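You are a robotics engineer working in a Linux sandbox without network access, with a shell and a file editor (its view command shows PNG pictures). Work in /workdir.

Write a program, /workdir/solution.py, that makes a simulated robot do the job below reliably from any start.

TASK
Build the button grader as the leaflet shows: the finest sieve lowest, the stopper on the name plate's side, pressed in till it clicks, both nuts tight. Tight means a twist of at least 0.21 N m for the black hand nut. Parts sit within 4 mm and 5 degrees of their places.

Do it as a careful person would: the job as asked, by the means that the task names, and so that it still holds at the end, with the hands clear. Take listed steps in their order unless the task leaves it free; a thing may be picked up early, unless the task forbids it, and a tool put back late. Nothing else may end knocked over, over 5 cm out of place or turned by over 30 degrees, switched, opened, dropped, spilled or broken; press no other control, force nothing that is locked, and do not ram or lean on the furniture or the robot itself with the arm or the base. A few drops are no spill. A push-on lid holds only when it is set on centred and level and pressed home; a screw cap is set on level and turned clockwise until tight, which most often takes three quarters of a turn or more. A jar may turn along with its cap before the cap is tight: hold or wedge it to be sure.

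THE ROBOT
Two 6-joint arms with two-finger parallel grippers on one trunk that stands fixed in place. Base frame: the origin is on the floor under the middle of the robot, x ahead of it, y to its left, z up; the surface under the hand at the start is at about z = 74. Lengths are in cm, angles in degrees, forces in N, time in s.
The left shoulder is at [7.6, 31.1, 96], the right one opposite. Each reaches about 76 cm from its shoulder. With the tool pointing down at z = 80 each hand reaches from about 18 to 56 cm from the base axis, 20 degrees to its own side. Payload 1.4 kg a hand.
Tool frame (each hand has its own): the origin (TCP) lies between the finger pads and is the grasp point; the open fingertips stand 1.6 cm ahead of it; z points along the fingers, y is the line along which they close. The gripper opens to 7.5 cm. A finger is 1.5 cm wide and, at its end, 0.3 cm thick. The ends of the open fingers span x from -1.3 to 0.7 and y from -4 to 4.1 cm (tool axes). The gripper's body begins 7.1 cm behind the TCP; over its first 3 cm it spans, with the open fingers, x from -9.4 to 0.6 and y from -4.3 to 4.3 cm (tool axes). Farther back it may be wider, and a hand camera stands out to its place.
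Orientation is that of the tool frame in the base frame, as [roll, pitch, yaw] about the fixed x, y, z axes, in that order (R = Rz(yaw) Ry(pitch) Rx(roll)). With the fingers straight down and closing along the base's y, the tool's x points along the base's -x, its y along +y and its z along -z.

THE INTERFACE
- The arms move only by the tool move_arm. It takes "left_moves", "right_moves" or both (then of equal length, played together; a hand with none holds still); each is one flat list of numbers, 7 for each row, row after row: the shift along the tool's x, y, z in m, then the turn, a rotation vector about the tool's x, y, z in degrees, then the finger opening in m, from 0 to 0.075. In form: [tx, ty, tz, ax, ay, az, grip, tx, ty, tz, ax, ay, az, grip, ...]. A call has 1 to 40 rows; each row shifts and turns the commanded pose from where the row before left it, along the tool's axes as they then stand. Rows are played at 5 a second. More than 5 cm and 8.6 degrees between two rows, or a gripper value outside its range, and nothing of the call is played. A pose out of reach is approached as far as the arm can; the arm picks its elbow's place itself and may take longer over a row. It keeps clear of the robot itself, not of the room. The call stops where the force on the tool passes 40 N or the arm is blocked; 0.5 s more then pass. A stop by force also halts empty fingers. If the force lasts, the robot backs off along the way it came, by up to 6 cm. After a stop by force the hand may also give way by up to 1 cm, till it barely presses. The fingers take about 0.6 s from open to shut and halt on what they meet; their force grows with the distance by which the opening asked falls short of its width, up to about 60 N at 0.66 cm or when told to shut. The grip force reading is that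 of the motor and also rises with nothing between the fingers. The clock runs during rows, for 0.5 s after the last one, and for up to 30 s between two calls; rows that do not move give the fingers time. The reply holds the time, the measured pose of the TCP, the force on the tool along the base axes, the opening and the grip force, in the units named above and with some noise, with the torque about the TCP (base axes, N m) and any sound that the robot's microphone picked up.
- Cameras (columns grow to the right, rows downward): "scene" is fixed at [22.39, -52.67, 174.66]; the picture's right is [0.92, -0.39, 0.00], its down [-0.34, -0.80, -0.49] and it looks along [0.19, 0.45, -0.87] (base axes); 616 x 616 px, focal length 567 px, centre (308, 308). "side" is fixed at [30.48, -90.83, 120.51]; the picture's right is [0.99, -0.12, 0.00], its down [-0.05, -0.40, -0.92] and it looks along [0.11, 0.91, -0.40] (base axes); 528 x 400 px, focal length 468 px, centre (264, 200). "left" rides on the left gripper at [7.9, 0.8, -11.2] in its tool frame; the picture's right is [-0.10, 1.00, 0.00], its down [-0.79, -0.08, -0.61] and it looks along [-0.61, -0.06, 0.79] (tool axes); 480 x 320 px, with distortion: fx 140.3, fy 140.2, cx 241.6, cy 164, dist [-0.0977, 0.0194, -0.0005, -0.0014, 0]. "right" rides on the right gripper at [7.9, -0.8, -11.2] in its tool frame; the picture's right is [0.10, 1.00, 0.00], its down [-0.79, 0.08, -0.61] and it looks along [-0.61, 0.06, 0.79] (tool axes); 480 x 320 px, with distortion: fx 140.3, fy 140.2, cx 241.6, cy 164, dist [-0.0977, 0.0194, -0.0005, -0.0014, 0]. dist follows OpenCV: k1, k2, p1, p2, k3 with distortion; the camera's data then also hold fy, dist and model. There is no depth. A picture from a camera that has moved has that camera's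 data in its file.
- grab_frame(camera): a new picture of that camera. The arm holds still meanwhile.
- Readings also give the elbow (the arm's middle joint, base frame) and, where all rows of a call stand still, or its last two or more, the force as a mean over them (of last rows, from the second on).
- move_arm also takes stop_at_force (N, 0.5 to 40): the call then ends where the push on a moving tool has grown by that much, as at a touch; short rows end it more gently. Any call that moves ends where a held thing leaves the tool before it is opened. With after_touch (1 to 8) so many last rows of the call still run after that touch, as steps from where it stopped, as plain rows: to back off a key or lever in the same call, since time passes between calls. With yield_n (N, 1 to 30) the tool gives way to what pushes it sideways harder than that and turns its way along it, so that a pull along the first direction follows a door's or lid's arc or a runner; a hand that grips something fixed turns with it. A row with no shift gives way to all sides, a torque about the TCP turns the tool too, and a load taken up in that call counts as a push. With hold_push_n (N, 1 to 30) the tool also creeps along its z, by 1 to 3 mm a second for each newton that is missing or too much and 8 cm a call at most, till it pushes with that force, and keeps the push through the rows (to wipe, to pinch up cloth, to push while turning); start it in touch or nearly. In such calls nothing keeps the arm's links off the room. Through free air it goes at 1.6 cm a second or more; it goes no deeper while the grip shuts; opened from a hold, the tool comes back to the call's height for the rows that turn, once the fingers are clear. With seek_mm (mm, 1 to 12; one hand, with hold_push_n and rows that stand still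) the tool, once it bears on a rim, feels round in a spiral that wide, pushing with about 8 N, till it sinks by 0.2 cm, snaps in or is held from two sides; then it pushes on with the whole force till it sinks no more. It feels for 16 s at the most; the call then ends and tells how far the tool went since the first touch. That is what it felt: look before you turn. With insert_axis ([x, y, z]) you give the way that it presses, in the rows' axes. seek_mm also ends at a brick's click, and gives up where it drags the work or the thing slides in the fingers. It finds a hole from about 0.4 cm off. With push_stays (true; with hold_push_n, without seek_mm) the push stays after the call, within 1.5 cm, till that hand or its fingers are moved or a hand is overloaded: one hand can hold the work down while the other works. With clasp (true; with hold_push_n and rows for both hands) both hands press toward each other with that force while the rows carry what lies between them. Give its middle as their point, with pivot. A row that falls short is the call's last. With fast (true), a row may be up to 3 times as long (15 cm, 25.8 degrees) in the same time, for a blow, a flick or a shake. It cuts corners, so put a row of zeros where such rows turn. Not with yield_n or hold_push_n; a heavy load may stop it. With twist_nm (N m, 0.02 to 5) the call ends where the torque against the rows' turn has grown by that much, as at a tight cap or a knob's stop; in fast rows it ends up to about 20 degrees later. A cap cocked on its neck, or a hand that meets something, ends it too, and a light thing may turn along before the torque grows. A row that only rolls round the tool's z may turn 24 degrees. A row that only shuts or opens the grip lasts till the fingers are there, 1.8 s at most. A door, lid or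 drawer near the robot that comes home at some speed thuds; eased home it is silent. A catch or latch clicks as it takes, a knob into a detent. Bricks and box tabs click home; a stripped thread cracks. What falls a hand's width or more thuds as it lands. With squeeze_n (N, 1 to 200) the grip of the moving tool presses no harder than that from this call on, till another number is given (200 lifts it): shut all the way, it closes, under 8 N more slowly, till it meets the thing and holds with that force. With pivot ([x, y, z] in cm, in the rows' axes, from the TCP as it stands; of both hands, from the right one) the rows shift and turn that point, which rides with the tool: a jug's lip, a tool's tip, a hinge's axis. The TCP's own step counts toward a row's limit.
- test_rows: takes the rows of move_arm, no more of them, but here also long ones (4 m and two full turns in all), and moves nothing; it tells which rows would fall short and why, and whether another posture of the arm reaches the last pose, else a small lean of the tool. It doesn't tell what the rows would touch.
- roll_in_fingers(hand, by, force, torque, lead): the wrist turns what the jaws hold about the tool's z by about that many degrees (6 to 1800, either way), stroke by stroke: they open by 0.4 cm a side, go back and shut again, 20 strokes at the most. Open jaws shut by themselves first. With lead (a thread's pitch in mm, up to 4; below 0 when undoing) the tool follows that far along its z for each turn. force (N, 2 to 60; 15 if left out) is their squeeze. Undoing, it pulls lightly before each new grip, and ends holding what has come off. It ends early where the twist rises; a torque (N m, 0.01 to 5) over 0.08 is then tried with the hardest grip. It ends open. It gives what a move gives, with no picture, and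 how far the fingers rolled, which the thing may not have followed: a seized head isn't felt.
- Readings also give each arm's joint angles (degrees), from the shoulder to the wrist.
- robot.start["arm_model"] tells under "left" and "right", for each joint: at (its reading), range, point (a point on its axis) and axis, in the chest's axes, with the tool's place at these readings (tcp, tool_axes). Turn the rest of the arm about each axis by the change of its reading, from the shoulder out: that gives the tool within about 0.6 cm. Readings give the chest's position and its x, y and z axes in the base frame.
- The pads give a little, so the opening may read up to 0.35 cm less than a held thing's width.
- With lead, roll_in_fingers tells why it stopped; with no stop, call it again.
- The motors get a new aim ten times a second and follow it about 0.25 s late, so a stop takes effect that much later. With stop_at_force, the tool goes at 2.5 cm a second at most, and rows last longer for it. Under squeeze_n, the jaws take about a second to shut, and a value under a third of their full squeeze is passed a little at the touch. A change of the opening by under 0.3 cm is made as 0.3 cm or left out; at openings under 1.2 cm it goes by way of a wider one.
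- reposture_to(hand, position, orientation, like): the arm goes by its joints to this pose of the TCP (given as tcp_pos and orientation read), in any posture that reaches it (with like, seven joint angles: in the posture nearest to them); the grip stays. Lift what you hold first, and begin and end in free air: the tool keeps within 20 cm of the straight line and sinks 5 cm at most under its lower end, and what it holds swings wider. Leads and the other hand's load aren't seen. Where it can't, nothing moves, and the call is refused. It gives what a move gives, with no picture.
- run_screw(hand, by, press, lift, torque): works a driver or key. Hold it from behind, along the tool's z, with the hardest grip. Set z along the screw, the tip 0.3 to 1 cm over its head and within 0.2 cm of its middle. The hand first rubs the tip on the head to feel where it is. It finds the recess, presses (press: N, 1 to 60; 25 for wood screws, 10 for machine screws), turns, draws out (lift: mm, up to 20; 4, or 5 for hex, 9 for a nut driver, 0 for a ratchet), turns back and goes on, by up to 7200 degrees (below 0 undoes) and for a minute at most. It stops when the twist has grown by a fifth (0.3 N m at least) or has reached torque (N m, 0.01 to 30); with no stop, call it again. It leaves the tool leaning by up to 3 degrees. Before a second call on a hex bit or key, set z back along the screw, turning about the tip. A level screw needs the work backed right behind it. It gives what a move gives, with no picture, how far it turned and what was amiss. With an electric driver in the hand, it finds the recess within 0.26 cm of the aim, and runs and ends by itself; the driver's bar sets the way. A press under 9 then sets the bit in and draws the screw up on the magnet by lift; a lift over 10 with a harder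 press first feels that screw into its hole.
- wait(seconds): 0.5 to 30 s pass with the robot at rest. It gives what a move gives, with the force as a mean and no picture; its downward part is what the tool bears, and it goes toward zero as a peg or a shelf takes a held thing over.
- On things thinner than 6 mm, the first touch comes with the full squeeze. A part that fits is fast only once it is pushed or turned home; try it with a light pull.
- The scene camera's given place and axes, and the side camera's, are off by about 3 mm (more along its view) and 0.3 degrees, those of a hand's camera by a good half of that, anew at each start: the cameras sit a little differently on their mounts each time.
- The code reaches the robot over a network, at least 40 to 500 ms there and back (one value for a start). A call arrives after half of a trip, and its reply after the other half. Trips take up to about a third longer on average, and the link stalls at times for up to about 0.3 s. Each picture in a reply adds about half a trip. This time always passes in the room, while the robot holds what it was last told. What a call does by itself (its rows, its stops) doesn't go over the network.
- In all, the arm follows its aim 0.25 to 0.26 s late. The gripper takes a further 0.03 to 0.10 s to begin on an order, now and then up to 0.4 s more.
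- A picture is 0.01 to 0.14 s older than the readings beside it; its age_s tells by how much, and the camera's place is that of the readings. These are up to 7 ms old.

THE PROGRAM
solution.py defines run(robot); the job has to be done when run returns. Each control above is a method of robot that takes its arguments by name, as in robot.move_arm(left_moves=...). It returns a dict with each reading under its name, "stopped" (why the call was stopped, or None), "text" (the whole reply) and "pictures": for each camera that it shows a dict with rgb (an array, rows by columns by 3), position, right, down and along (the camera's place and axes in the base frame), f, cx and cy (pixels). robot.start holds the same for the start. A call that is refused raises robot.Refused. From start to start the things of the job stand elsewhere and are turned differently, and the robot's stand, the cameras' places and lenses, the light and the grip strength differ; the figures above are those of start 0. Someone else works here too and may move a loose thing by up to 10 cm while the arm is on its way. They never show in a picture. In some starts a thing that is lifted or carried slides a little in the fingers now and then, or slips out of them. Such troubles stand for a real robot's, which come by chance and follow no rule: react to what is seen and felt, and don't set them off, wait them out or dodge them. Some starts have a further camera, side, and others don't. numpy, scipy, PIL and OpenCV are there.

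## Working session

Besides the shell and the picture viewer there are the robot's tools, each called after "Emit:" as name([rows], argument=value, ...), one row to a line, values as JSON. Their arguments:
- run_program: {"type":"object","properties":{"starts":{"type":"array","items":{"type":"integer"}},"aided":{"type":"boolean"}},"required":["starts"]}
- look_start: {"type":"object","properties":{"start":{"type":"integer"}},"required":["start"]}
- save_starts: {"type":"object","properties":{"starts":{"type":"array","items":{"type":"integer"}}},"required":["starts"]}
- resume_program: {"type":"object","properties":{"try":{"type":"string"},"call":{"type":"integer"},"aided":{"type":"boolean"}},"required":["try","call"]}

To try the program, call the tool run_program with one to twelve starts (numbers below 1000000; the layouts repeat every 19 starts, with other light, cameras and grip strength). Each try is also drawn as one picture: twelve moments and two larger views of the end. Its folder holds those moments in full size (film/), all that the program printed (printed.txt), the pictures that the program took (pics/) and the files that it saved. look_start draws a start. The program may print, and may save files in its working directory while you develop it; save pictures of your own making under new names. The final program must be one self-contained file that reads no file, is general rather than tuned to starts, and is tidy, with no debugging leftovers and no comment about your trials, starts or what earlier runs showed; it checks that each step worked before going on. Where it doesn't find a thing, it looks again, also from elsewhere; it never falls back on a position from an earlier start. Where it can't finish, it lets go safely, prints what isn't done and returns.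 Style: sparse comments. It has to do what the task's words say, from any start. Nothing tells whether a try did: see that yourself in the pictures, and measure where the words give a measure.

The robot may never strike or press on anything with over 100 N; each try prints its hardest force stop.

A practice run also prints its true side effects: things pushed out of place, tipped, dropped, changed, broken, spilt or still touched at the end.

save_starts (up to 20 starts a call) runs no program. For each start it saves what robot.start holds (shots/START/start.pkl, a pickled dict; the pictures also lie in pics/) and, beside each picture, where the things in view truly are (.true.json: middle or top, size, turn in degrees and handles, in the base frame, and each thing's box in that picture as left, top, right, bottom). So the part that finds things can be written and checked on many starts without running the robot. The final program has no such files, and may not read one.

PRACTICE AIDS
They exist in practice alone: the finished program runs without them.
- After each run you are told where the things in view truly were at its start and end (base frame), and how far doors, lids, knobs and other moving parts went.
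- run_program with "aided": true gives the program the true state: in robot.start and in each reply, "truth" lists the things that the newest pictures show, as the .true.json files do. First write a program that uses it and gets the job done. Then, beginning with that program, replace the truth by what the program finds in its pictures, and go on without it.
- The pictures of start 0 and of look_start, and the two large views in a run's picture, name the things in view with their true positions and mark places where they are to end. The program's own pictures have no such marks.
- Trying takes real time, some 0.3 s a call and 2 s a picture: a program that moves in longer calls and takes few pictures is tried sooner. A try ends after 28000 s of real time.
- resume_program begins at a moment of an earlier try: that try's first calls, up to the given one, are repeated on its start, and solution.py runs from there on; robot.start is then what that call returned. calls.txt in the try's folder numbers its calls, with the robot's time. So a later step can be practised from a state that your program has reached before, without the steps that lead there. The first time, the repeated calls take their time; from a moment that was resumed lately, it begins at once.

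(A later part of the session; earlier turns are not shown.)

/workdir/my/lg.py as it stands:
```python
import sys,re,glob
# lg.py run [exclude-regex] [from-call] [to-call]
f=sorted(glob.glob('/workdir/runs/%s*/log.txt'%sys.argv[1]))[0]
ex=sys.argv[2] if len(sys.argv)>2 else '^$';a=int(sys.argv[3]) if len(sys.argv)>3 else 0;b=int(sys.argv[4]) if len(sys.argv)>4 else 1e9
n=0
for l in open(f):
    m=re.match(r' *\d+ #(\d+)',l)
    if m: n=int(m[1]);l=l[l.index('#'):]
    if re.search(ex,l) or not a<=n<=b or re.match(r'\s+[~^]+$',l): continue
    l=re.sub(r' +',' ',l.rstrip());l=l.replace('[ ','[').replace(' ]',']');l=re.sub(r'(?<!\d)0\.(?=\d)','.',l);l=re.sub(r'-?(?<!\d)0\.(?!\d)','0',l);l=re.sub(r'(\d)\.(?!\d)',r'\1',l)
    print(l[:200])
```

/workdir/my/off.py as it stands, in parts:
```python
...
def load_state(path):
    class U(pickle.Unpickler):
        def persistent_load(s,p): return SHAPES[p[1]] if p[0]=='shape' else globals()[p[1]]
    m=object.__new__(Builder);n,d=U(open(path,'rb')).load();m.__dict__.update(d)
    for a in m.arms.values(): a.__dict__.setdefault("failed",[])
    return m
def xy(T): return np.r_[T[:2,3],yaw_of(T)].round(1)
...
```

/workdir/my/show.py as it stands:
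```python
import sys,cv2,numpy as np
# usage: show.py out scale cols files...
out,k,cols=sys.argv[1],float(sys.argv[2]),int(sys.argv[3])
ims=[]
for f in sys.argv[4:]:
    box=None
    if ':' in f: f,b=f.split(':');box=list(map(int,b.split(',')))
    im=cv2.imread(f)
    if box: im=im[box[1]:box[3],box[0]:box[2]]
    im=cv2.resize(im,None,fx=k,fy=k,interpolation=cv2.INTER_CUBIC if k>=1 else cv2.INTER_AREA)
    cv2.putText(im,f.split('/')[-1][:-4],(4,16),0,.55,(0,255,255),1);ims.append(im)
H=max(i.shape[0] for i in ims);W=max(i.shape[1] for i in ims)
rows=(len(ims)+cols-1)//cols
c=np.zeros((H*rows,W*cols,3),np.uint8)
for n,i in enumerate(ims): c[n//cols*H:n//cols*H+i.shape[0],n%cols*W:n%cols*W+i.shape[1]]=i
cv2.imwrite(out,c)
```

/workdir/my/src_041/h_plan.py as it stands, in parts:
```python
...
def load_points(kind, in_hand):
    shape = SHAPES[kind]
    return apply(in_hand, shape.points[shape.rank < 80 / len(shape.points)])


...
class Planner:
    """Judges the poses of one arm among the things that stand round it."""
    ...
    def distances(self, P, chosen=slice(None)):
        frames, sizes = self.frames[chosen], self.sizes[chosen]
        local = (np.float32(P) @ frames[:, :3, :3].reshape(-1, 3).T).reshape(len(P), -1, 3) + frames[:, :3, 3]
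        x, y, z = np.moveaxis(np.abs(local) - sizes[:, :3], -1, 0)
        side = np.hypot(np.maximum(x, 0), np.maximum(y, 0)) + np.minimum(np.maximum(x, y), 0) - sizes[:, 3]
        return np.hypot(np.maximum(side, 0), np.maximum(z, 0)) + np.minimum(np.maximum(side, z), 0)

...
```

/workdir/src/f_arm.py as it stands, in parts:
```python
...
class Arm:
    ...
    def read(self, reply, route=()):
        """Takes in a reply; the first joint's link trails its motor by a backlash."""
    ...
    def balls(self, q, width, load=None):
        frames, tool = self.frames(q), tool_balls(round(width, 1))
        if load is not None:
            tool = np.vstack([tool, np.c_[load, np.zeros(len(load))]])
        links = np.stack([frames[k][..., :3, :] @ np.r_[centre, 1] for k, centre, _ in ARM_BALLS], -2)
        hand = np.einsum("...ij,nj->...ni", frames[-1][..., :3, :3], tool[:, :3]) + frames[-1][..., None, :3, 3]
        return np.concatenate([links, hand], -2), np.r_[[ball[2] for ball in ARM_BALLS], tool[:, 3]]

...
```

Emit:
run_program(starts=[20,23,26,30,33,34,35,25,24,21,27,32], aided=true)

```text
start 20: the program ran to its end; ended at 1005 s after 608 calls; force stops 0; side effects: none; picture: runs/044_start20/film.png
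truly, at the start (base frame, cm): grader base middle [45.1, 9.4, 86.4], turned 177.0 degrees; white catch pan middle [54.7, 48.4, 75.5], turned -120.0 degrees; red sieve middle [50.5, -8.3, 75.5], turned 109.0 degrees; yellow sieve middle [31.0, 32.3, 75.5], turned 70.0 degrees; green sieve middle [36.2, -28.8, 75.5], turned 170.0 degrees; blue sieve middle [35.6, 56.3, 75.5], turned 83.0 degrees; black sieve middle [27.1, -13.8, 75.5], turned 165.0 degrees; wooden lid middle [49.1, 26.3, 75.5], turned -66.0 degrees; cross bar middle [23.2, 7.0, 74.6], turned 112.0 degrees; rubber buffer middle [32.0, -39.1, 74.5], turned 179.0 degrees; rubber buffer middle [49.9, -23.9, 74.5], turned 158.0 degrees; orange stopper middle [37.6, -7.7, 75.1], turned 22.0 degrees; black hand nut middle [20.9, -26.5, 74.8], turned 179.0 degrees; black hand nut middle [22.1, -32.1, 74.8], turned 153.0 degrees
truly, at the end (base frame, cm): grader base middle [35.6, 3.1, 86.4], turned -148.0 degrees; white catch pan middle [35.7, 3.2, 78.8], turned -58.0 degrees; red sieve middle [35.7, 3.2, 81.3], turned -148.0 degrees; yellow sieve middle [35.8, 3.2, 83.8], turned 123.0 degrees; green sieve middle [35.8, 3.1, 86.3], turned -147.0 degrees; blue sieve middle [35.8, 3.0, 88.8], turned 33.0 degrees; black sieve middle [35.8, 3.0, 91.3], turned -58.0 degrees; wooden lid middle [35.9, 2.9, 93.8], turned -148.0 degrees; cross bar middle [52.2, -11.9, 74.6], turned 35.0 degrees; rubber buffer middle [32.0, -39.1, 74.5], turned 179.0 degrees; rubber buffer middle [49.9, -23.9, 74.5], turned 158.0 degrees; orange stopper middle [34.3, 5.5, 94.6], turned 155.0 degrees; black hand nut middle [20.9, -26.5, 74.8], turned 179.0 degrees; black hand nut middle [22.1, -32.1, 74.8], turned 153.0 degrees
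Setback: the white is not where it was
Setback: dropped
Setback: dropped
Setback: dropped
Setback: dropped
Setback: the stopper does not sit in its place
Setback: the stopper does not sit in its place
Setback: a move was stopped: stopped in row 3 (right hand): the arm was blocked (hand on something outside); the commanded pose is now the measured one
Setback: the stopper does not sit in its place
Setback: the stopper does not sit in its place
ution.py", line 2025, in install
    raise Trouble(f"the {kind} does not sit in its place")
<run_path>.Trouble: the stopper does not sit in its place

Stopped: the stopper does not sit in its place
Not done: fitting stopper, bar, buffer, buffer, nut, nut

start 23: the program ran to its end; ended at 545 s after 211 calls; force stops 0; side effects: none; picture: runs/044_start23/film.png
truly, at the start (base frame, cm): grader base middle [58.4, -0.9, 86.4], turned -100.0 degrees; white catch pan middle [68.5, 40.5, 75.5], turned -123.0 degrees; red sieve middle [66.3, -22.6, 75.5], turned 92.0 degrees; yellow sieve middle [44.1, 23.2, 75.5], turned -88.0 degrees; green sieve middle [64.8, -45.3, 75.5], turned 11.0 degrees; blue sieve middle [43.2, 38.4, 75.5], turned -107.0 degrees; black sieve middle [47.0, -21.0, 75.5], turned -90.0 degrees; wooden lid middle [63.7, 21.3, 75.5], turned -155.0 degrees; cross bar middle [40.3, 1.8, 74.6], turned -67.0 degrees; rubber buffer middle [39.7, -29.9, 74.5], turned 104.0 degrees; rubber buffer middle [45.3, -12.0, 74.5], turned 99.0 degrees; orange stopper middle [42.2, -41.5, 75.1], turned -173.0 degrees; black hand nut middle [45.5, -32.0, 74.8], turned -115.0 degrees; black hand nut middle [35.0, -13.4, 74.8], turned -110.0 degrees
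truly, at the end (base frame, cm): grader base middle [58.4, -0.9, 86.4], turned -100.0 degrees; white catch pan middle [58.5, -0.8, 78.8], turned 170.0 degrees; red sieve middle [58.5, -0.8, 81.3], turned 170.0 degrees; yellow sieve middle [47.4, 4.4, 79.7], turned -80.0 degrees; green sieve middle [64.8, -45.3, 75.5], turned 11.0 degrees; blue sieve middle [43.2, 38.4, 75.5], turned -107.0 degrees; black sieve middle [47.0, -21.0, 75.5], turned -90.0 degrees; wooden lid middle [63.7, 21.3, 75.5], turned -155.0 degrees; cross bar middle [40.3, 1.8, 74.6], turned -67.0 degrees; rubber buffer middle [39.7, -29.9, 74.5], turned 104.0 degrees; rubber buffer middle [45.3, -12.0, 74.5], turned 99.0 degrees; orange stopper middle [42.2, -41.5, 75.1], turned -173.0 degrees; black hand nut middle [45.5, -32.0, 74.8], turned -115.0 degrees; black hand nut middle [35.0, -13.4, 74.8], turned -110.0 degrees
Setback: dropped
Setback: the red is not where it was
Setback: dropped
Setback: dropped
Setback: found no way to bring the yellow to its seat
Setback: found no way to bring the yellow to its seat
Setback: found no way to bring the yellow to its seat
Setback: found no way to bring the yellow to its seat
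Setback: found no way to bring the yellow to its seat
ne 1584, in fetch
    raise Trouble(f"found no way to bring the {kind} to its seat")
<run_path>.Trouble: found no way to bring the yellow to its seat

Stopped: found no way to bring the yellow to its seat
Not done: fitting yellow, green, blue, black, lid, stopper, bar, buffer, buffer, nut, nut

start 26: the program ran to its end; ended at 1146 s after 447 calls; force stops 0; side effects: gr s22 on the floor; picture: runs/044_start26/film.png
truly, at the start (base frame, cm): grader base middle [53.4, 6.1, 86.4], turned -95.0 degrees; white catch pan middle [74.3, 44.9, 75.5], turned -162.0 degrees; red sieve middle [45.9, -27.4, 75.5], turned -113.0 degrees; yellow sieve middle [42.8, 28.0, 75.5], turned -88.0 degrees; green sieve middle [71.6, -32.3, 75.5], turned 110.0 degrees; blue sieve middle [45.1, 47.7, 75.5], turned -3.0 degrees; black sieve middle [35.7, -8.0, 75.5], turned -30.0 degrees; wooden lid middle [58.7, 31.8, 75.5], turned -92.0 degrees; cross bar middle [31.7, 22.8, 74.6], turned -97.0 degrees; rubber buffer middle [43.4, -45.6, 74.5], turned 180.0 degrees; rubber buffer middle [64.2, -18.0, 74.5], turned 89.0 degrees; orange stopper middle [38.5, 13.2, 75.1], turned -122.0 degrees; black hand nut middle [33.4, 5.9, 74.8], turned 8.0 degrees; black hand nut middle [57.3, -32.1, 74.8], turned 16.0 degrees
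truly, at the end (base frame, cm): grader base middle [42.4, -1.9, 86.4], turned -101.0 degrees; white catch pan middle [42.5, -1.8, 78.8], turned 169.0 degrees; red sieve middle [42.5, -1.8, 81.3], turned -11.0 degrees; yellow sieve middle [42.6, -1.8, 83.8], turned 169.0 degrees; green sieve middle [42.6, -1.8, 86.3], turned 169.0 degrees; blue sieve middle [42.7, -1.7, 88.8], turned -101.0 degrees; black sieve middle [20.7, 18.0, 4.5], turned 0.0 degrees; wooden lid middle [58.7, 31.8, 75.5], turned -92.0 degrees; cross bar middle [31.7, 22.8, 74.6], turned -97.0 degrees; rubber buffer middle [43.4, -45.6, 74.5], turned 180.0 degrees; rubber buffer middle [64.2, -18.0, 74.5], turned 89.0 degrees; orange stopper middle [31.7, -28.1, 75.1], turned -139.0 degrees; black hand nut middle [31.6, 6.0, 74.8], turned -16.0 degrees; black hand nut middle [57.3, -32.1, 74.8], turned 16.0 degrees
Setback: dropped
Setback: dropped
Setback: dropped
Setback: dropped
Setback: the black was not gripped
Setback: the black was not gripped
Setback: the black is not where it was
Setback: the black was not gripped
Setback: the black was not gripped
^^^^^^^^^^^^^^^^^
  File "solution.py", line 1481, in lose
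    raise Trouble(f"the {thing.kind} {why}")
<run_path>.Trouble: the black was not gripped

Stopped: the black was not gripped
Not done: fitting black, lid, stopper, bar, buffer, buffer, nut, nut

start 30: the program ran to its end; ended at 917 s after 515 calls; force stops 0; side effects: none; picture: runs/044_start30/film.png
truly, at the start (base frame, cm): grader base middle [53.5, 10.1, 86.4], turned 179.0 degrees; white catch pan middle [63.5, 48.3, 75.5], turned -68.0 degrees; red sieve middle [63.7, -6.2, 75.5], turned 73.0 degrees; yellow sieve middle [34.2, 28.5, 75.5], turned -95.0 degrees; green sieve middle [53.1, -28.2, 75.5], turned -90.0 degrees; blue sieve middle [46.6, 48.5, 75.5], turned -103.0 degrees; black sieve middle [39.0, -13.0, 75.5], turned 11.0 degrees; wooden lid middle [61.9, 27.0, 75.5], turned -94.0 degrees; cross bar middle [36.6, 9.2, 74.6], turned 85.0 degrees; rubber buffer middle [42.6, -24.2, 74.5], turned -83.0 degrees; rubber buffer middle [61.0, -42.5, 74.5], turned 83.0 degrees; orange stopper middle [43.1, -35.4, 75.1], turned -125.0 degrees; black hand nut middle [28.2, -1.6, 74.8], turned 113.0 degrees; black hand nut middle [52.7, -2.2, 74.8], turned 53.0 degrees
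truly, at the end (base frame, cm): grader base middle [42.8, 6.1, 86.4], turned -111.0 degrees; white catch pan middle [42.7, 6.1, 78.8], turned -21.0 degrees; red sieve middle [42.7, 6.1, 81.3], turned 159.0 degrees; yellow sieve middle [42.7, 6.1, 83.8], turned -21.0 degrees; green sieve middle [42.7, 6.1, 86.3], turned -21.0 degrees; blue sieve middle [42.7, 6.1, 88.8], turned -21.0 degrees; black sieve middle [42.7, 6.1, 91.3], turned 69.0 degrees; wooden lid middle [42.8, 6.1, 93.8], turned -111.0 degrees; cross bar middle [48.1, -6.6, 75.1], turned 62.0 degrees; rubber buffer middle [42.6, -24.2, 74.5], turned -83.0 degrees; rubber buffer middle [61.0, -42.5, 74.5], turned 83.0 degrees; orange stopper middle [40.0, 7.2, 93.9], turned -56.0 degrees; black hand nut middle [28.2, -1.6, 74.8], turned 113.0 degrees; black hand nut middle [55.6, -2.9, 74.8], turned 130.0 degrees
Setback: dropped
Setback: dropped
Setback: dropped
Setback: found no way to bring the bar to its seat
Setback: found no way to bring the bar to its seat
Setback: found no way to bring the bar to its seat
Setback: found no way to bring the bar to its seat
Setback: found no way to bring the bar to its seat
 line 1584, in fetch
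    raise Trouble(f"found no way to bring the {kind} to its seat")
<run_path>.Trouble: found no way to bring the bar to its seat

Stopped: found no way to bring the bar to its seat
Not done: fitting bar, buffer, buffer, nut, nut

start 33: the program ran to its end; ended at 1822 s after 596 calls; force stops 0; side effects: gr lid on the floor; picture: runs/044_start33/film.png
truly, at the start (base frame, cm): grader base middle [51.9, 5.6, 86.4], turned -91.0 degrees; white catch pan middle [63.2, 44.8, 75.5], turned -40.0 degrees; red sieve middle [61.8, -13.9, 75.5], turned 83.0 degrees; yellow sieve middle [38.2, 29.0, 75.5], turned 80.0 degrees; green sieve middle [66.6, -40.4, 75.5], turned -103.0 degrees; blue sieve middle [44.6, 44.8, 75.5], turned -10.0 degrees; black sieve middle [36.5, -18.8, 75.5], turned -41.0 degrees; wooden lid middle [57.3, 26.1, 75.5], turned -99.0 degrees; cross bar middle [33.9, 9.9, 74.6], turned -74.0 degrees; rubber buffer middle [31.3, -45.1, 74.5], turned 53.0 degrees; rubber buffer middle [51.1, -26.5, 74.5], turned 136.0 degrees; orange stopper middle [37.4, -5.1, 75.1], turned -168.0 degrees; black hand nut middle [43.9, -31.1, 74.8], turned 62.0 degrees; black hand nut middle [47.1, -41.9, 74.8], turned -134.0 degrees
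truly, at the end (base frame, cm): grader base middle [42.4, -14.0, 86.4], turned -110.0 degrees; white catch pan middle [42.4, -13.9, 78.8], turned -110.0 degrees; red sieve middle [42.5, -13.8, 81.3], turned 70.0 degrees; yellow sieve middle [42.5, -13.8, 83.8], turned -20.0 degrees; green sieve middle [42.5, -13.8, 86.3], turned -20.0 degrees; blue sieve middle [42.5, -13.7, 88.8], turned -110.0 degrees; black sieve middle [42.5, -13.7, 91.3], turned -20.0 degrees; wooden lid middle [21.5, -41.7, 1.5], turned -138.0 degrees; cross bar middle [33.9, 9.9, 74.6], turned -74.0 degrees; rubber buffer middle [31.3, -45.1, 74.5], turned 53.0 degrees; rubber buffer middle [51.1, -26.5, 74.5], turned 136.0 degrees; orange stopper middle [36.5, -29.1, 75.1], turned 153.0 degrees; black hand nut middle [43.9, -31.1, 74.8], turned 62.0 degrees; black hand nut middle [47.1, -41.9, 74.8], turned -134.0 degrees
Setback: dropped
Setback: dropped
Setback: dropped
Setback: cannot find the lid
Setback: cannot find the lid
Setback: cannot find the lid
Setback: found no way to bring the lid to its seat
Setback: found no way to bring the lid to its seat
 line 1584, in fetch
    raise Trouble(f"found no way to bring the {kind} to its seat")
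<run_path>.Trouble: found no way to bring the lid to its seat

Stopped: found no way to bring the lid to its seat
Not done: fitting lid, stopper, bar, buffer, buffer, nut, nut

start 34: the program ran to its end; ended at 1450 s after 663 calls; force stops 0; side effects: none; picture: runs/044_start34/film.png
truly, at the start (base frame, cm): grader base middle [53.1, 8.4, 86.4], turned -94.0 degrees; white catch pan middle [58.4, 49.7, 75.5], turned 86.0 degrees; red sieve middle [49.7, -13.7, 75.5], turned -64.0 degrees; yellow sieve middle [39.5, 31.3, 75.5], turned 9.0 degrees; green sieve middle [64.6, -34.5, 75.5], turned 77.0 degrees; blue sieve middle [41.7, 48.7, 75.5], turned 72.0 degrees; black sieve middle [33.5, -11.7, 75.5], turned -82.0 degrees; wooden lid middle [57.5, 32.4, 75.5], turned -106.0 degrees; cross bar middle [35.5, 13.7, 74.6], turned -131.0 degrees; rubber buffer middle [63.7, -5.1, 74.5], turned 171.0 degrees; rubber buffer middle [34.9, -24.7, 74.5], turned -20.0 degrees; orange stopper middle [35.9, -37.7, 75.1], turned -153.0 degrees; black hand nut middle [42.0, -42.3, 74.8], turned 101.0 degrees; black hand nut middle [51.0, -41.0, 74.8], turned 18.0 degrees
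truly, at the end (base frame, cm): grader base middle [44.3, 4.1, 86.4], turned -109.0 degrees; white catch pan middle [44.4, 4.1, 78.8], turned -19.0 degrees; red sieve middle [44.5, 4.2, 81.3], turned -19.0 degrees; yellow sieve middle [44.6, 4.2, 83.8], turned -109.0 degrees; green sieve middle [44.7, 4.3, 86.3], turned 161.0 degrees; blue sieve middle [44.7, 4.3, 88.8], turned -19.0 degrees; black sieve middle [44.8, 4.3, 91.3], turned 161.0 degrees; wooden lid middle [44.9, 4.4, 93.8], turned -109.0 degrees; cross bar middle [35.6, 16.1, 74.6], turned -113.0 degrees; rubber buffer middle [63.7, -5.1, 74.5], turned 171.0 degrees; rubber buffer middle [34.9, -24.7, 74.5], turned -20.0 degrees; orange stopper middle [42.0, 5.2, 94.6], turned 122.0 degrees; black hand nut middle [42.0, -42.3, 74.8], turned 101.0 degrees; black hand nut middle [51.0, -41.0, 74.8], turned 18.0 degrees
Setback: dropped
Setback: dropped
Setback: dropped
Setback: dropped
Setback: dropped
Setback: dropped
Setback: the stopper was not gripped
Setback: a move was stopped: stopped in row 3 (left hand): the arm was blocked (hand on something outside); the commanded pose is now the measured one
Setback: the stopper does not sit in its place
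Setback: the stopper does not sit in its place
Setback: a move was stopped: stopped in row 3 (right hand): the arm was blocked (hand on something outside); the commanded pose is now the measured one
ouble: a move was stopped: stopped in row 3 (right hand): the arm was blocked (hand on something outside); the commanded pose is now the measured one

Stopped: a move was stopped: stopped in row 3 (right hand): the arm was blocked (hand on something outside); the commanded pose is now the measured one
Not done: fitting stopper, bar, buffer, buffer, nut, nut

start 35: the program ran to its end; ended at 2125 s after 955 calls; force stops 0; side effects: none; picture: runs/044_start35/film.png
truly, at the start (base frame, cm): grader base middle [48.7, 4.8, 86.4], turned -88.0 degrees; white catch pan middle [59.8, 45.6, 75.5], turned 23.0 degrees; red sieve middle [53.1, -16.7, 75.5], turned -169.0 degrees; yellow sieve middle [34.2, 28.2, 75.5], turned -137.0 degrees; green sieve middle [52.8, -37.8, 75.5], turned -32.0 degrees; blue sieve middle [32.4, 49.5, 75.5], turned -20.0 degrees; black sieve middle [37.4, -16.1, 75.5], turned -96.0 degrees; wooden lid middle [53.3, 26.1, 75.5], turned -101.0 degrees; cross bar middle [32.0, 5.1, 74.6], turned 94.0 degrees; rubber buffer middle [40.7, -48.6, 74.5], turned -178.0 degrees; rubber buffer middle [25.4, -13.3, 74.5], turned 52.0 degrees; orange stopper middle [34.8, -38.2, 75.1], turned 153.0 degrees; black hand nut middle [37.5, -26.0, 74.8], turned -111.0 degrees; black hand nut middle [30.1, -30.4, 74.8], turned 27.0 degrees; leaflet middle [74.2, -6.3, 87.3], turned -93.0 degrees
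truly, at the end (base frame, cm): grader base middle [44.4, 4.2, 86.4], turned -111.0 degrees; white catch pan middle [44.5, 4.3, 78.8], turned -111.0 degrees; red sieve middle [44.6, 4.3, 81.3], turned -111.0 degrees; yellow sieve middle [45.6, 4.2, 84.3], turned -19.0 degrees; green sieve middle [51.6, -34.3, 75.5], turned 15.0 degrees; blue sieve middle [32.4, 49.5, 75.5], turned -20.0 degrees; black sieve middle [37.4, -16.1, 75.5], turned -96.0 degrees; wooden lid middle [53.3, 26.1, 75.5], turned -101.0 degrees; cross bar middle [30.0, 19.8, 74.6], turned 88.0 degrees; rubber buffer middle [40.7, -48.6, 74.5], turned -178.0 degrees; rubber buffer middle [25.4, -13.3, 74.5], turned 52.0 degrees; orange stopper middle [34.8, -38.2, 75.1], turned 153.0 degrees; black hand nut middle [37.5, -26.0, 74.8], turned -111.0 degrees; black hand nut middle [30.1, -30.4, 74.8], turned 27.0 degrees
Setback: dropped
Setback: dropped
Setback: dropped
Setback: the yellow was not gripped
Setback: no clear way for the left hand
Setback: the yellow did not stay where it was set down
Setback: the green would not go in
Setback: the green would not go in
Setback: the green would not go in
Setback: the green would not go in
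Setback: the green would not go in
Setback: the green would not go in
*a,**k)
  File "solution.py", line 1654, in nest
    raise Trouble(f"the {thing.kind} would not go in")
<run_path>.Trouble: the green would not go in

Stopped: the green would not go in
Not done: fitting green, blue, black, lid, stopper, bar, buffer, buffer, nut, nut

start 25: the program ran to its end; ended at 2023 s after 967 calls; force stops 0; side effects: none; picture: runs/044_start25/film.png
truly, at the start (base frame, cm): grader base middle [60.4, 9.6, 86.4], turned 39.0 degrees; white catch pan middle [57.1, 53.2, 75.5], turned 156.0 degrees; red sieve middle [64.6, -16.1, 75.5], turned -109.0 degrees; yellow sieve middle [42.1, 33.9, 75.5], turned -82.0 degrees; green sieve middle [53.9, -37.1, 75.5], turned 13.0 degrees; blue sieve middle [40.3, 51.3, 75.5], turned -67.0 degrees; black sieve middle [46.8, -10.7, 75.5], turned -88.0 degrees; wooden lid middle [68.7, 36.5, 75.5], turned -161.0 degrees; cross bar middle [44.3, 11.4, 74.6], turned -90.0 degrees; rubber buffer middle [48.3, -22.4, 74.5], turned 13.0 degrees; rubber buffer middle [41.7, -41.8, 74.5], turned 48.0 degrees; orange stopper middle [36.8, 7.8, 75.1], turned -19.0 degrees; black hand nut middle [38.7, -30.5, 74.8], turned -170.0 degrees; black hand nut middle [37.8, -21.7, 74.8], turned 4.0 degrees
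truly, at the end (base frame, cm): grader base middle [44.4, 2.4, 86.4], turned 81.0 degrees; white catch pan middle [44.4, 2.4, 78.8], turned 171.0 degrees; red sieve middle [44.5, 2.4, 81.3], turned -9.0 degrees; yellow sieve middle [44.4, 2.4, 83.8], turned 171.0 degrees; green sieve middle [44.3, 2.5, 86.3], turned 81.0 degrees; blue sieve middle [44.2, 2.5, 88.8], turned 171.0 degrees; black sieve middle [44.1, 2.5, 91.3], turned -99.0 degrees; wooden lid middle [44.1, 2.5, 93.8], turned 81.0 degrees; cross bar middle [44.4, 2.5, 96.1], turned -99.0 degrees; rubber buffer middle [42.9, -6.7, 97.2], turned 92.0 degrees; rubber buffer middle [45.8, 11.4, 97.2], turned 121.0 degrees; orange stopper middle [47.0, 2.0, 93.9], turned 71.0 degrees; black hand nut middle [42.9, -6.7, 98.5], turned -118.0 degrees; black hand nut middle [45.8, 11.5, 98.5], turned 55.0 degrees
Setback: dropped
Setback: dropped
Setback: no clear way for the left hand
Setback: dropped
DONE

start 24: the program ran to its end; ended at 1001 s after 482 calls; force stops 0; side effects: gr stopper is still touched; gr s14 is still touched; gr s17 is still touched; picture: runs/044_start24/film.png
truly, at the start (base frame, cm): grader base middle [53.3, 16.7, 86.4], turned -91.0 degrees; white catch pan middle [76.0, 49.1, 75.5], turned -130.0 degrees; red sieve middle [62.6, -5.5, 75.5], turned -106.0 degrees; yellow sieve middle [39.1, 39.1, 75.5], turned -96.0 degrees; green sieve middle [47.2, -30.4, 75.5], turned -161.0 degrees; blue sieve middle [38.5, 56.5, 75.5], turned 172.0 degrees; black sieve middle [36.1, -12.6, 75.5], turned -1.0 degrees; wooden lid middle [60.1, 39.3, 75.5], turned -85.0 degrees; cross bar middle [35.5, 18.2, 74.6], turned -81.0 degrees; rubber buffer middle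 [30.8, -23.2, 74.5], turned -87.0 degrees; rubber buffer middle [38.4, -0.6, 74.5], turned -131.0 degrees; orange stopper middle [50.7, -1.0, 75.1], turned -151.0 degrees; black hand nut middle [72.9, -25.2, 74.8], turned 9.0 degrees; black hand nut middle [51.5, -15.6, 74.8], turned -37.0 degrees
truly, at the end (base frame, cm): grader base middle [41.7, 8.0, 86.4], turned -119.0 degrees; white catch pan middle [41.6, 8.0, 78.8], turned 151.0 degrees; red sieve middle [41.6, 8.1, 81.3], turned -29.0 degrees; yellow sieve middle [41.5, 8.1, 83.8], turned 151.0 degrees; green sieve middle [41.4, 8.1, 86.3], turned -119.0 degrees; blue sieve middle [41.4, 8.2, 88.8], turned 151.0 degrees; black sieve middle [41.4, 8.2, 91.3], turned 61.0 degrees; wooden lid middle [41.3, 8.1, 93.8], turned -119.0 degrees; cross bar middle [57.1, -37.1, 74.6], turned -152.0 degrees; rubber buffer middle [30.8, -23.2, 74.5], turned -87.0 degrees; rubber buffer middle [36.1, 24.8, 74.5], turned -93.0 degrees; orange stopper middle [48.0, 0.4, 78.4], turned -154.0 degrees; black hand nut middle [72.9, -25.2, 74.8], turned 9.0 degrees; black hand nut middle [51.5, -15.6, 74.8], turned -37.0 degrees; leaflet middle [82.7, 8.4, 87.3], turned -86.0 degrees
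Setback: dropped
Setback: dropped
Setback: dropped
Setback: no clear way for the left hand
Setback: no clear way for the left hand
Setback: no clear way for the left hand
Setback: no clear way for the left hand
Setback: no clear way for the left hand
Setback: no clear way for the left hand
File "solution.py", line 1159, in path
    raise NoWay(f"no clear way for the {self.arm.name} hand")
<run_path>.NoWay: no clear way for the left hand

Stopped: no clear way for the left hand
Not done: fitting stopper, bar, buffer, buffer, nut, nut

start 21: the program ran to its end; ended at 1859 s after 752 calls; force stops 0; side effects: none; picture: runs/044_start21/film.png
truly, at the start (base frame, cm): grader base middle [43.4, 12.6, 86.4], turned -172.0 degrees; white catch pan middle [47.8, 63.7, 75.5], turned -179.0 degrees; red sieve middle [47.4, -4.4, 75.5], turned -98.0 degrees; yellow sieve middle [34.2, 33.6, 75.5], turned 0.0 degrees; green sieve middle [41.1, -29.1, 75.5], turned -178.0 degrees; blue sieve middle [30.8, 53.0, 75.5], turned 104.0 degrees; black sieve middle [28.5, -5.4, 75.5], turned -74.0 degrees; wooden lid middle [49.7, 38.9, 75.5], turned 78.0 degrees; cross bar middle [26.7, 15.5, 74.6], turned -86.0 degrees; rubber buffer middle [61.7, -10.5, 74.5], turned -121.0 degrees; rubber buffer middle [39.6, -18.0, 74.5], turned -171.0 degrees; orange stopper middle [18.1, -2.2, 75.1], turned 82.0 degrees; black hand nut middle [21.1, 15.4, 74.8], turned -172.0 degrees; black hand nut middle [24.0, -17.8, 74.8], turned 116.0 degrees; leaflet middle [73.5, 16.3, 87.3], turned -87.0 degrees
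truly, at the end (base frame, cm): grader base middle [38.1, 3.0, 86.4], turned -141.0 degrees; white catch pan middle [38.1, 3.0, 78.8], turned -141.0 degrees; red sieve middle [38.2, 3.1, 81.3], turned -51.0 degrees; yellow sieve middle [38.1, 3.2, 83.8], turned 39.0 degrees; green sieve middle [38.1, 3.1, 86.3], turned -141.0 degrees; blue sieve middle [38.1, 3.1, 88.8], turned 130.0 degrees; black sieve middle [38.1, 3.1, 91.3], turned 39.0 degrees; wooden lid middle [38.0, 3.2, 93.8], turned -141.0 degrees; cross bar middle [38.2, 3.0, 96.1], turned -141.0 degrees; rubber buffer middle [45.2, 8.8, 97.2], turned -104.0 degrees; rubber buffer middle [31.0, -2.9, 97.2], turned -150.0 degrees; orange stopper middle [36.1, 5.5, 93.9], turned 111.0 degrees; black hand nut middle [45.2, 8.8, 98.5], turned -126.0 degrees; black hand nut middle [31.0, -2.9, 98.5], turned 162.0 degrees
Setback: dropped
Setback: the bar is not where it was
Setback: dropped
DONE

start 27: the program ran to its end; ended at 1653 s after 754 calls; force stops 0; side effects: none; picture: runs/044_start27/film.png
truly, at the start (base frame, cm): grader base middle [39.1, 19.6, 86.4], turned -95.0 degrees; white catch pan middle [53.8, 61.2, 75.5], turned -126.0 degrees; red sieve middle [50.0, -2.2, 75.5], turned -116.0 degrees; yellow sieve middle [30.0, 41.3, 75.5], turned -70.0 degrees; green sieve middle [34.5, -30.9, 75.5], turned 25.0 degrees; blue sieve middle [35.0, 70.5, 75.5], turned -81.0 degrees; black sieve middle [30.6, -3.8, 75.5], turned -45.0 degrees; wooden lid middle [47.3, 39.8, 75.5], turned -92.0 degrees; cross bar middle [51.7, 20.5, 74.6], turned 99.0 degrees; rubber buffer middle [19.3, -0.1, 74.5], turned -107.0 degrees; rubber buffer middle [23.5, -29.5, 74.5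], turned 131.0 degrees; orange stopper middle [23.4, -19.8, 75.1], turned -101.0 degrees; black hand nut middle [50.2, -14.8, 74.8], turned 136.0 degrees; black hand nut middle [45.9, -21.4, 74.8], turned -126.0 degrees
truly, at the end (base frame, cm): grader base middle [36.4, 12.9, 86.4], turned -103.0 degrees; white catch pan middle [36.4, 12.9, 78.8], turned 77.0 degrees; red sieve middle [36.5, 12.9, 81.3], turned -103.0 degrees; yellow sieve middle [36.5, 13.0, 83.8], turned 167.0 degrees; green sieve middle [36.5, 13.0, 86.3], turned 77.0 degrees; blue sieve middle [36.5, 13.0, 88.8], turned 167.0 degrees; black sieve middle [36.4, 13.0, 91.3], turned -103.0 degrees; wooden lid middle [36.5, 12.9, 93.8], turned -103.0 degrees; cross bar middle [36.4, 12.8, 96.1], turned 77.0 degrees; rubber buffer middle [34.3, 3.9, 97.2], turned -82.0 degrees; rubber buffer middle [38.5, 21.8, 97.2], turned -101.0 degrees; orange stopper middle [33.6, 13.6, 93.9], turned -24.0 degrees; black hand nut middle [38.5, 21.8, 98.5], turned -161.0 degrees; black hand nut middle [34.3, 3.9, 98.5], turned -55.0 degrees
Setback: dropped
Setback: dropped
Setback: dropped
Setback: dropped
Setback: the buffer is not where it was
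Setback: dropped
DONE

start 32: the program ran to its end; ended at 1805 s after 732 calls; force stops 0; side effects: none; picture: runs/044_start32/film.png
truly, at the start (base frame, cm): grader base middle [49.8, 10.8, 86.4], turned -91.0 degrees; white catch pan middle [61.2, 55.5, 75.5], turned -24.0 degrees; red sieve middle [63.2, -10.8, 75.5], turned 171.0 degrees; yellow sieve middle [42.6, 35.0, 75.5], turned -118.0 degrees; green sieve middle [70.4, -26.6, 75.5], turned -112.0 degrees; blue sieve middle [40.3, 55.2, 75.5], turned -123.0 degrees; black sieve middle [34.7, -11.7, 75.5], turned -103.0 degrees; wooden lid middle [59.5, 33.8, 75.5], turned -92.0 degrees; cross bar middle [34.6, 12.5, 74.6], turned 98.0 degrees; rubber buffer middle [50.2, -39.4, 74.5], turned -145.0 degrees; rubber buffer middle [44.7, -23.4, 74.5], turned -23.0 degrees; orange stopper middle [36.8, -29.7, 75.1], turned -23.0 degrees; black hand nut middle [32.4, -40.6, 74.8], turned -7.0 degrees; black hand nut middle [51.6, -19.4, 74.8], turned -16.0 degrees
truly, at the end (base frame, cm): grader base middle [41.5, 3.4, 86.4], turned -112.0 degrees; white catch pan middle [41.5, 3.5, 78.8], turned 159.0 degrees; red sieve middle [41.5, 3.5, 81.3], turned 159.0 degrees; yellow sieve middle [41.5, 3.5, 83.8], turned 159.0 degrees; green sieve middle [41.4, 3.6, 86.3], turned -21.0 degrees; blue sieve middle [41.3, 3.5, 88.8], turned 69.0 degrees; black sieve middle [41.2, 3.5, 91.3], turned -111.0 degrees; wooden lid middle [41.2, 3.6, 93.8], turned -111.0 degrees; cross bar middle [41.4, 3.4, 96.1], turned 68.0 degrees; rubber buffer middle [44.8, 12.0, 97.2], turned -94.0 degrees; rubber buffer middle [38.0, -5.1, 97.2], turned 34.0 degrees; orange stopper middle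 [38.4, 4.7, 93.9], turned -45.0 degrees; black hand nut middle [44.9, 12.0, 98.5], turned 90.0 degrees; black hand nut middle [38.0, -5.1, 98.5], turned 39.0 degrees
Setback: the white is not where it was
Setback: dropped
Setback: dropped
DONE
```

```bash
cd /workdir; for d in runs/044_start*; do echo "== $d"; grep -E "DROP|LIES" $d/log.txt | cut -c6-150 | paste - - | sed 's/  */ /g; s/\t#[0-9]* LIES/ ->/'; done
```

```text
== runs/044_start20
#103 DROP yellow row 4 of 25 [ 33.2 30.4 162.7] z 79.6 -> [33.4, 30.6, 75.5] 74.0/0;
#151 DROP green row 11 of 35 [ 40.2 -15.6 172.8] z 85.2 -> [40.6, -15.6, 75.5] 173.0/0;
#234 DROP black row 3 of 46 [ 27.1 -13.7 77.7] z 78.6 -> [27.4, -13.6, 75.5] 168.0/0;
#417 DROP stopper row 24 of 34 [ 35. 1.4 -158.7] z 98.7 -> [45.1, -1.6, 75.1] -97.0/180;
== runs/044_start21
#41 DROP white row 17 of 49 [ 43.9 42.3 179.4] z 80.9 -> [43.7, 43.5, 77.5] -174.0/17;
#640 DROP nut row 8 of 29 [ 44.7 19. 178.9] z 84.1 -> [44.9, 18.6, 74.8] 146.0/0; [31.0, -2.9, 98.5] 162.0/0;
== runs/044_start23
#41 DROP white row 16 of 46 [ 58.5 22.4 -67.9] z 83.2 -> [56.5, 24.8, 77.0] -163.0/20;
#130 DROP red row 45 of 56 [ 46.5 -3.4 -99.6] z 82.9 -> [45.9, -3.2, 77.7] 173.0/10;
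#185 DROP yellow row 15 of 27 [ 49.7 3.1 -109.8] z 87.0 -> [47.4, 4.4, 79.7] -80.0/90;
== runs/044_start24
#195 DROP red row 8 of 30 [ 59. -2.9 -173.6] z 81.8 -> [58.4, -2.1, 75.5] -83.0/0;
#329 DROP blue row 28 of 56 [ 41.2 27.9 -71.9] z 87.0 -> [40.6, 28.1, 76.0] 109.0/6;
#426 DROP lid row 13 of 44 [ 51.4 30.8 -95.1] z 88.3 -> [50.7, 31.5, 75.5] -95.0/0;
== runs/044_start25
#446 DROP stopper row 18 of 47 [ 35.3 -11.3 80.5] z 91.9 -> [34.9, -10.8, 75.1] -9.0/0;
#508 DROP bar row 17 of 48 [ 50.3 16.5 134.7] z 88.9 -> [52.4, 20.8, 74.6] -49.0/180;
#724 DROP buffer row 15 of 34 [ 46.2 -17.5 48.9] z 93.2 -> [45.8, -16.8, 74.5] 41.0/0; [45.7, 11.4, 97.2] 121.0/0;
== runs/044_start26
#47 DROP white row 55 of 55 [ 52.9 5.6 -94.9] z 79.5 -> [53.5, 6.1, 78.8] 174.0/0;
#97 DROP yellow row 3 of 39 [42.4 27. -2.1] z 78.9 -> [43.0, 27.5, 75.5] -92.0/0;
#148 DROP green row 53 of 56 [ 50.3 5.7 -92.6] z 87.8 -> [50.6, 6.3, 86.7] 176.0/4;
#239 DROP black row 28 of 38 [ 44.9 5. -64.7] z 94.5 -> [31.9, 3.8, 75.5] -104.0/180;
== runs/044_start27
#98 DROP yellow row 7 of 43 [30. 40. 4.6] z 80.4 -> [29.9, 40.2, 75.5] -85.0/0;
#149 DROP green row 63 of 70 [ 28.9 19.3 -95.4] z 89.4 -> [29.4, 19.9, 79.2] 175.0/55;
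#299 DROP lid row 19 of 46 [ 36.7 31.4 -99.8] z 95.7 -> [36.5, 31.5, 75.5] -100.0/0;
#408 DROP bar row 1 of 29 [ 49. 6.4 -88. ] z 77.7 -> [49.0, 6.4, 74.6] 93.0/0;
#468 DROP buffer row 6 of 28 [ 29.9 -8.4 -116.5] z 82.7 -> [29.8, -8.3, 74.5] -109.0/0; [23.5, -29.5, 74.5] 131.0/0;
== runs/044_start30
#188 DROP black row 42 of 48 [ 53.4 12.7 -176.8] z 96.8 -> [52.6, 12.4, 91.8] 4.0/0;
#389 DROP lid row 30 of 52 [ 39.6 21.5 -123.6] z 98.0 -> [35.6, 21.9, 76.8] -121.0/16;
#505 DROP bar row 29 of 42 [ 46.3 -5.3 -137.1] z 99.5 -> [48.1, -6.6, 75.1] 62.0/90;
== runs/044_start32
#151 DROP green row 41 of 57 [ 39.3 0.6 -92.1] z 87.9 -> [38.0, 2.2, 77.5] 9.0/16;
#407 DROP bar row 7 of 32 [ 50.6 -11.4 -139.8] z 84.7 -> [50.2, -11.2, 74.6] 40.0/0;
== runs/044_start33
#100 DROP yellow row 5 of 36 [ 37.2 27.2 -18.5] z 80.2 -> [37.9, 27.0, 75.5] 71.0/0;
#221 DROP blue row 48 of 49 [ 50.5 5.9 -90.7] z 89.8 -> [51.4, 5.6, 89.1] -91.0/3;
#437 DROP lid row 37 of 46 [ 34.4 -8.2 -107.3] z 97.7 -> [21.5, -41.7, 1.5] -138.0/180;
== runs/044_start34
#72 DROP red row 37 of 42 [ 49. 8.7 -90.3] z 85.4 -> [48.9, 7.9, 81.8] 0.0/0;
#123 DROP yellow row 25 of 41 [ 44. 14.5 -53.5] z 88.7 -> [43.0, 14.4, 79.4] -39.0/54;
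#175 DROP green row 3 of 62 [ 64.4 -33. 169.8] z 77.9 -> [64.1, -33.7, 75.5] 80.0/0;
#261 DROP black row 21 of 32 [ 41.1 5.8 -95.7] z 91.8 -> [38.7, 7.5, 76.1] -98.0/6;
#411 DROP lid row 42 of 43 [ 44.4 5.2 -108.3] z 94.8 -> [44.0, 4.2, 94.3] -109.0/0;
#494 DROP stopper row 12 of 33 [ 33.2 -7.4 -132.7] z 91.4 -> [34.9, -10.7, 75.5] -42.0/90;
== runs/044_start35
#41 DROP white row 19 of 64 [ 50.3 34. -29.6] z 80.8 -> [49.9, 34.5, 76.8] -29.0/14;
#92 DROP red row 33 of 51 [ 39.7 -8.2 -104.4] z 84.7 -> [39.7, -7.8, 78.6] -104.0/1;
#143 DROP yellow row 28 of 34 [ 42.6 4.9 -99. ] z 87.2 -> [28.1, 7.9, 76.4] -9.0/173;
```

```bash
cd /workdir && python3 my/lg.py 044_start24 'reach|STATE|File|\^' 462 500 | cut -c1-180 | head -30; for s in 25 35; do python3 my/lg.py 044_start$s 'reach|STATE|File' | grep -B5 -A4 "no clear way" | head -12 | cut -c1-160; done
```

```text
#464 sight lid [367 314] rel [.08 -.14 18.33 .12 -.03 -.08] TRUE [.18 -.13 18.05] .0 0
#464 == stopper
#464 pick stopper [51.1 -1.7 0] left 6.3 25
#466 sight stopper [42 39] rel [3.48 12.16 .06 -.02 .18 -70.68] TRUE [3.56 12.15 .09] -32.0 0
#468 sight stopper [48 39] rel [3.48 12.15 .06 -.02 .18 -70.68] TRUE [3.56 12.15 .09] -32.0 0
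#471 width 2.7
#472 sight stopper [34 26] rel [3.54 12.18 .06 0 .17 -70.68] TRUE [3.51 12.23 .09] -32.0 0
#474 sight stopper [33 24] rel [3.54 12.12 3.76 -.36 .3 -70.7] TRUE [3.56 12.15 3.79] -32.0 0 hand [0 .11 -.05 -.27 -.03 .11]
#474 enter
#474 TROUBLE no clear way for the left hand
#474 recover
#475 set_down [34.8 -12.8 -151]
#475 TROUBLE no clear way for the left hand
#475 recover
#476 set_down [34.8 -12.8 -151]
#476 TROUBLE no clear way for the left hand
#476 recover
#477 set_down [34.8 -12.8 -151]
#477 TROUBLE no clear way for the left hand
#477 recover
#478 set_down [34.8 -12.8 -151]
#478 TROUBLE no clear way for the left hand
#478 recover
#479 set_down [34.8 -12.8 -151]
#479 TROUBLE no clear way for the left hand
#479 Traceback (most recent call last):
 m.build();say('DONE');print('DONE')
 self.recover()
 r=f(s,*a,**k)
 self.put_back(arm)
#522 sight bar [107 83] rel [19.36 -5.2 .02 .11 -.02 50.01] TRUE [19.44 -5.12 -.01] -130.0 180
#527 width 2.12
#528 sight bar [95 72] rel [19.37 -5.05 .04 .1 -.02 49.81] TRUE [19.33 -5.04 -.01] -130.0 180
#530 sight bar [94 60] rel [19.43 -5.09 4.05 -.53 .44 50.08] TRUE [19.33 -5.04 3.9] -130.0 180 hand [.12 -.09 .04 -.79 .3 .29]
#530 enter
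#530 TROUBLE no clear way for the left hand
#530 recover
#531 set_down [49 19 166]
#534 sight bar [166 102] rel [17.79 -1.28 3.1 .14 -.55 84.87] TRUE [17.8 -1.13 2.99] -95.0 179 hand [.15 -.07 .02 -1.12 -.12 .15]
#537 let_go
#183 sight yellow [504 322] rel [-3.71 -20.31 .46 6.68 .68 -11.17] TRUE [-3.72 -20.58 .9] 79.0 173
#191 width .42
#192 sight yellow [361 34] rel [-3.71 -20.31 .46 6.7 .67 -11.17] TRUE [-1.76 -18.75 2] 76.0 167
#194 sight yellow [380 83] rel [-4.43 -21.22 2.92 5.09 2.28 -11.71] TRUE [-2.28 -19.53 4.1] 77.0 168 hand [-1.75 -1.81 -.77 -1.49 3.55 .75]
#194 nest
#194 TROUBLE no clear way for the left hand
#194 recover
#195 set_down [49.9 58 45.1]
#199 sight yellow [572 85] rel [-53.25 2.58 2.24 -.64 1.66 132.76] TRUE [-55.66 2.24 3] -139.0 167 hand [-1.75 -1.81 -.77 -1.49 3.55 .75]
#203 let_go
```

```bash
cd /workdir && export OMP_NUM_THREADS=1 OPENBLAS_NUM_THREADS=1 && cat > my/t9.py <<'E'
exec(open('/workdir/my/off.py').read())
for s,n in (('044_start24/rec474','left'),('044_start25/rec530','left')):
    m=load_state('/workdir/runs/%s.pkl'%s);a=m.arms[n]
    print('q',a.linkage.q,'place',a.place,'base',xy(m.base.W))
    load=load_points(a.held.kind,a.held.T)
    c,r=a.balls(a.linkage.q,a.width,load);p=Planner(m.world,a);d=p.distances(c).min(1)-r
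    for k in np.argsort(d)[:4]: print('  gap %.2f'%d[k],k,c[k],r[k],'block',p.distances(c)[k].argmin())
E
python3 my/t9.py; ls runs/044_start24/film; python3 my/show.py /tmp/a.png 1 2 runs/044_start24/o0474_left.jpg $(ls runs/044_start24/film/* | tail -1)
```

```text
q [-31.86  67.55  38.77  63.89 -21.71  62.93] place [  51.22   -1.06   80.6  -100.16   24.8     0.09] base [  42.3    7.3 -119.3]
  gap 0.98 34 [48.78  2.24 88.65] 1.5 block 18
  gap 1.49 19 [52.98  9.11 90.15] 1.5 block 18
  gap 1.62 20 [52.61 11.52 87.99] 1.7 block 4
  gap 1.72 30 [48.37  0.01 89.7 ] 1.5 block 18
q [ -5.58  41.95  99.79   7.03 -28.64  35.26] place [ 53.71  19.09  79.77 -49.12  45.38  -0.64] base [44.8  1.8 80.6]
  gap 3.90 146 [56.64 14.33 78.07] 0.0 block 8
  gap 4.05 147 [57.22 13.65 78.08] 0.0 block 8
  gap 4.10 145 [55.66 15.47 78.05] 0.0 block 8
  gap 4.15 131 [56.42 14.56 79.27] 0.0 block 8
00_0s.png
01_113s.png
02_260s.png
03_378s.png
04_444s.png
05_566s.png
06_616s.png
07_666s.png
08_695s.png
09_745s.png
10_928s.png
11_1001s.png
```

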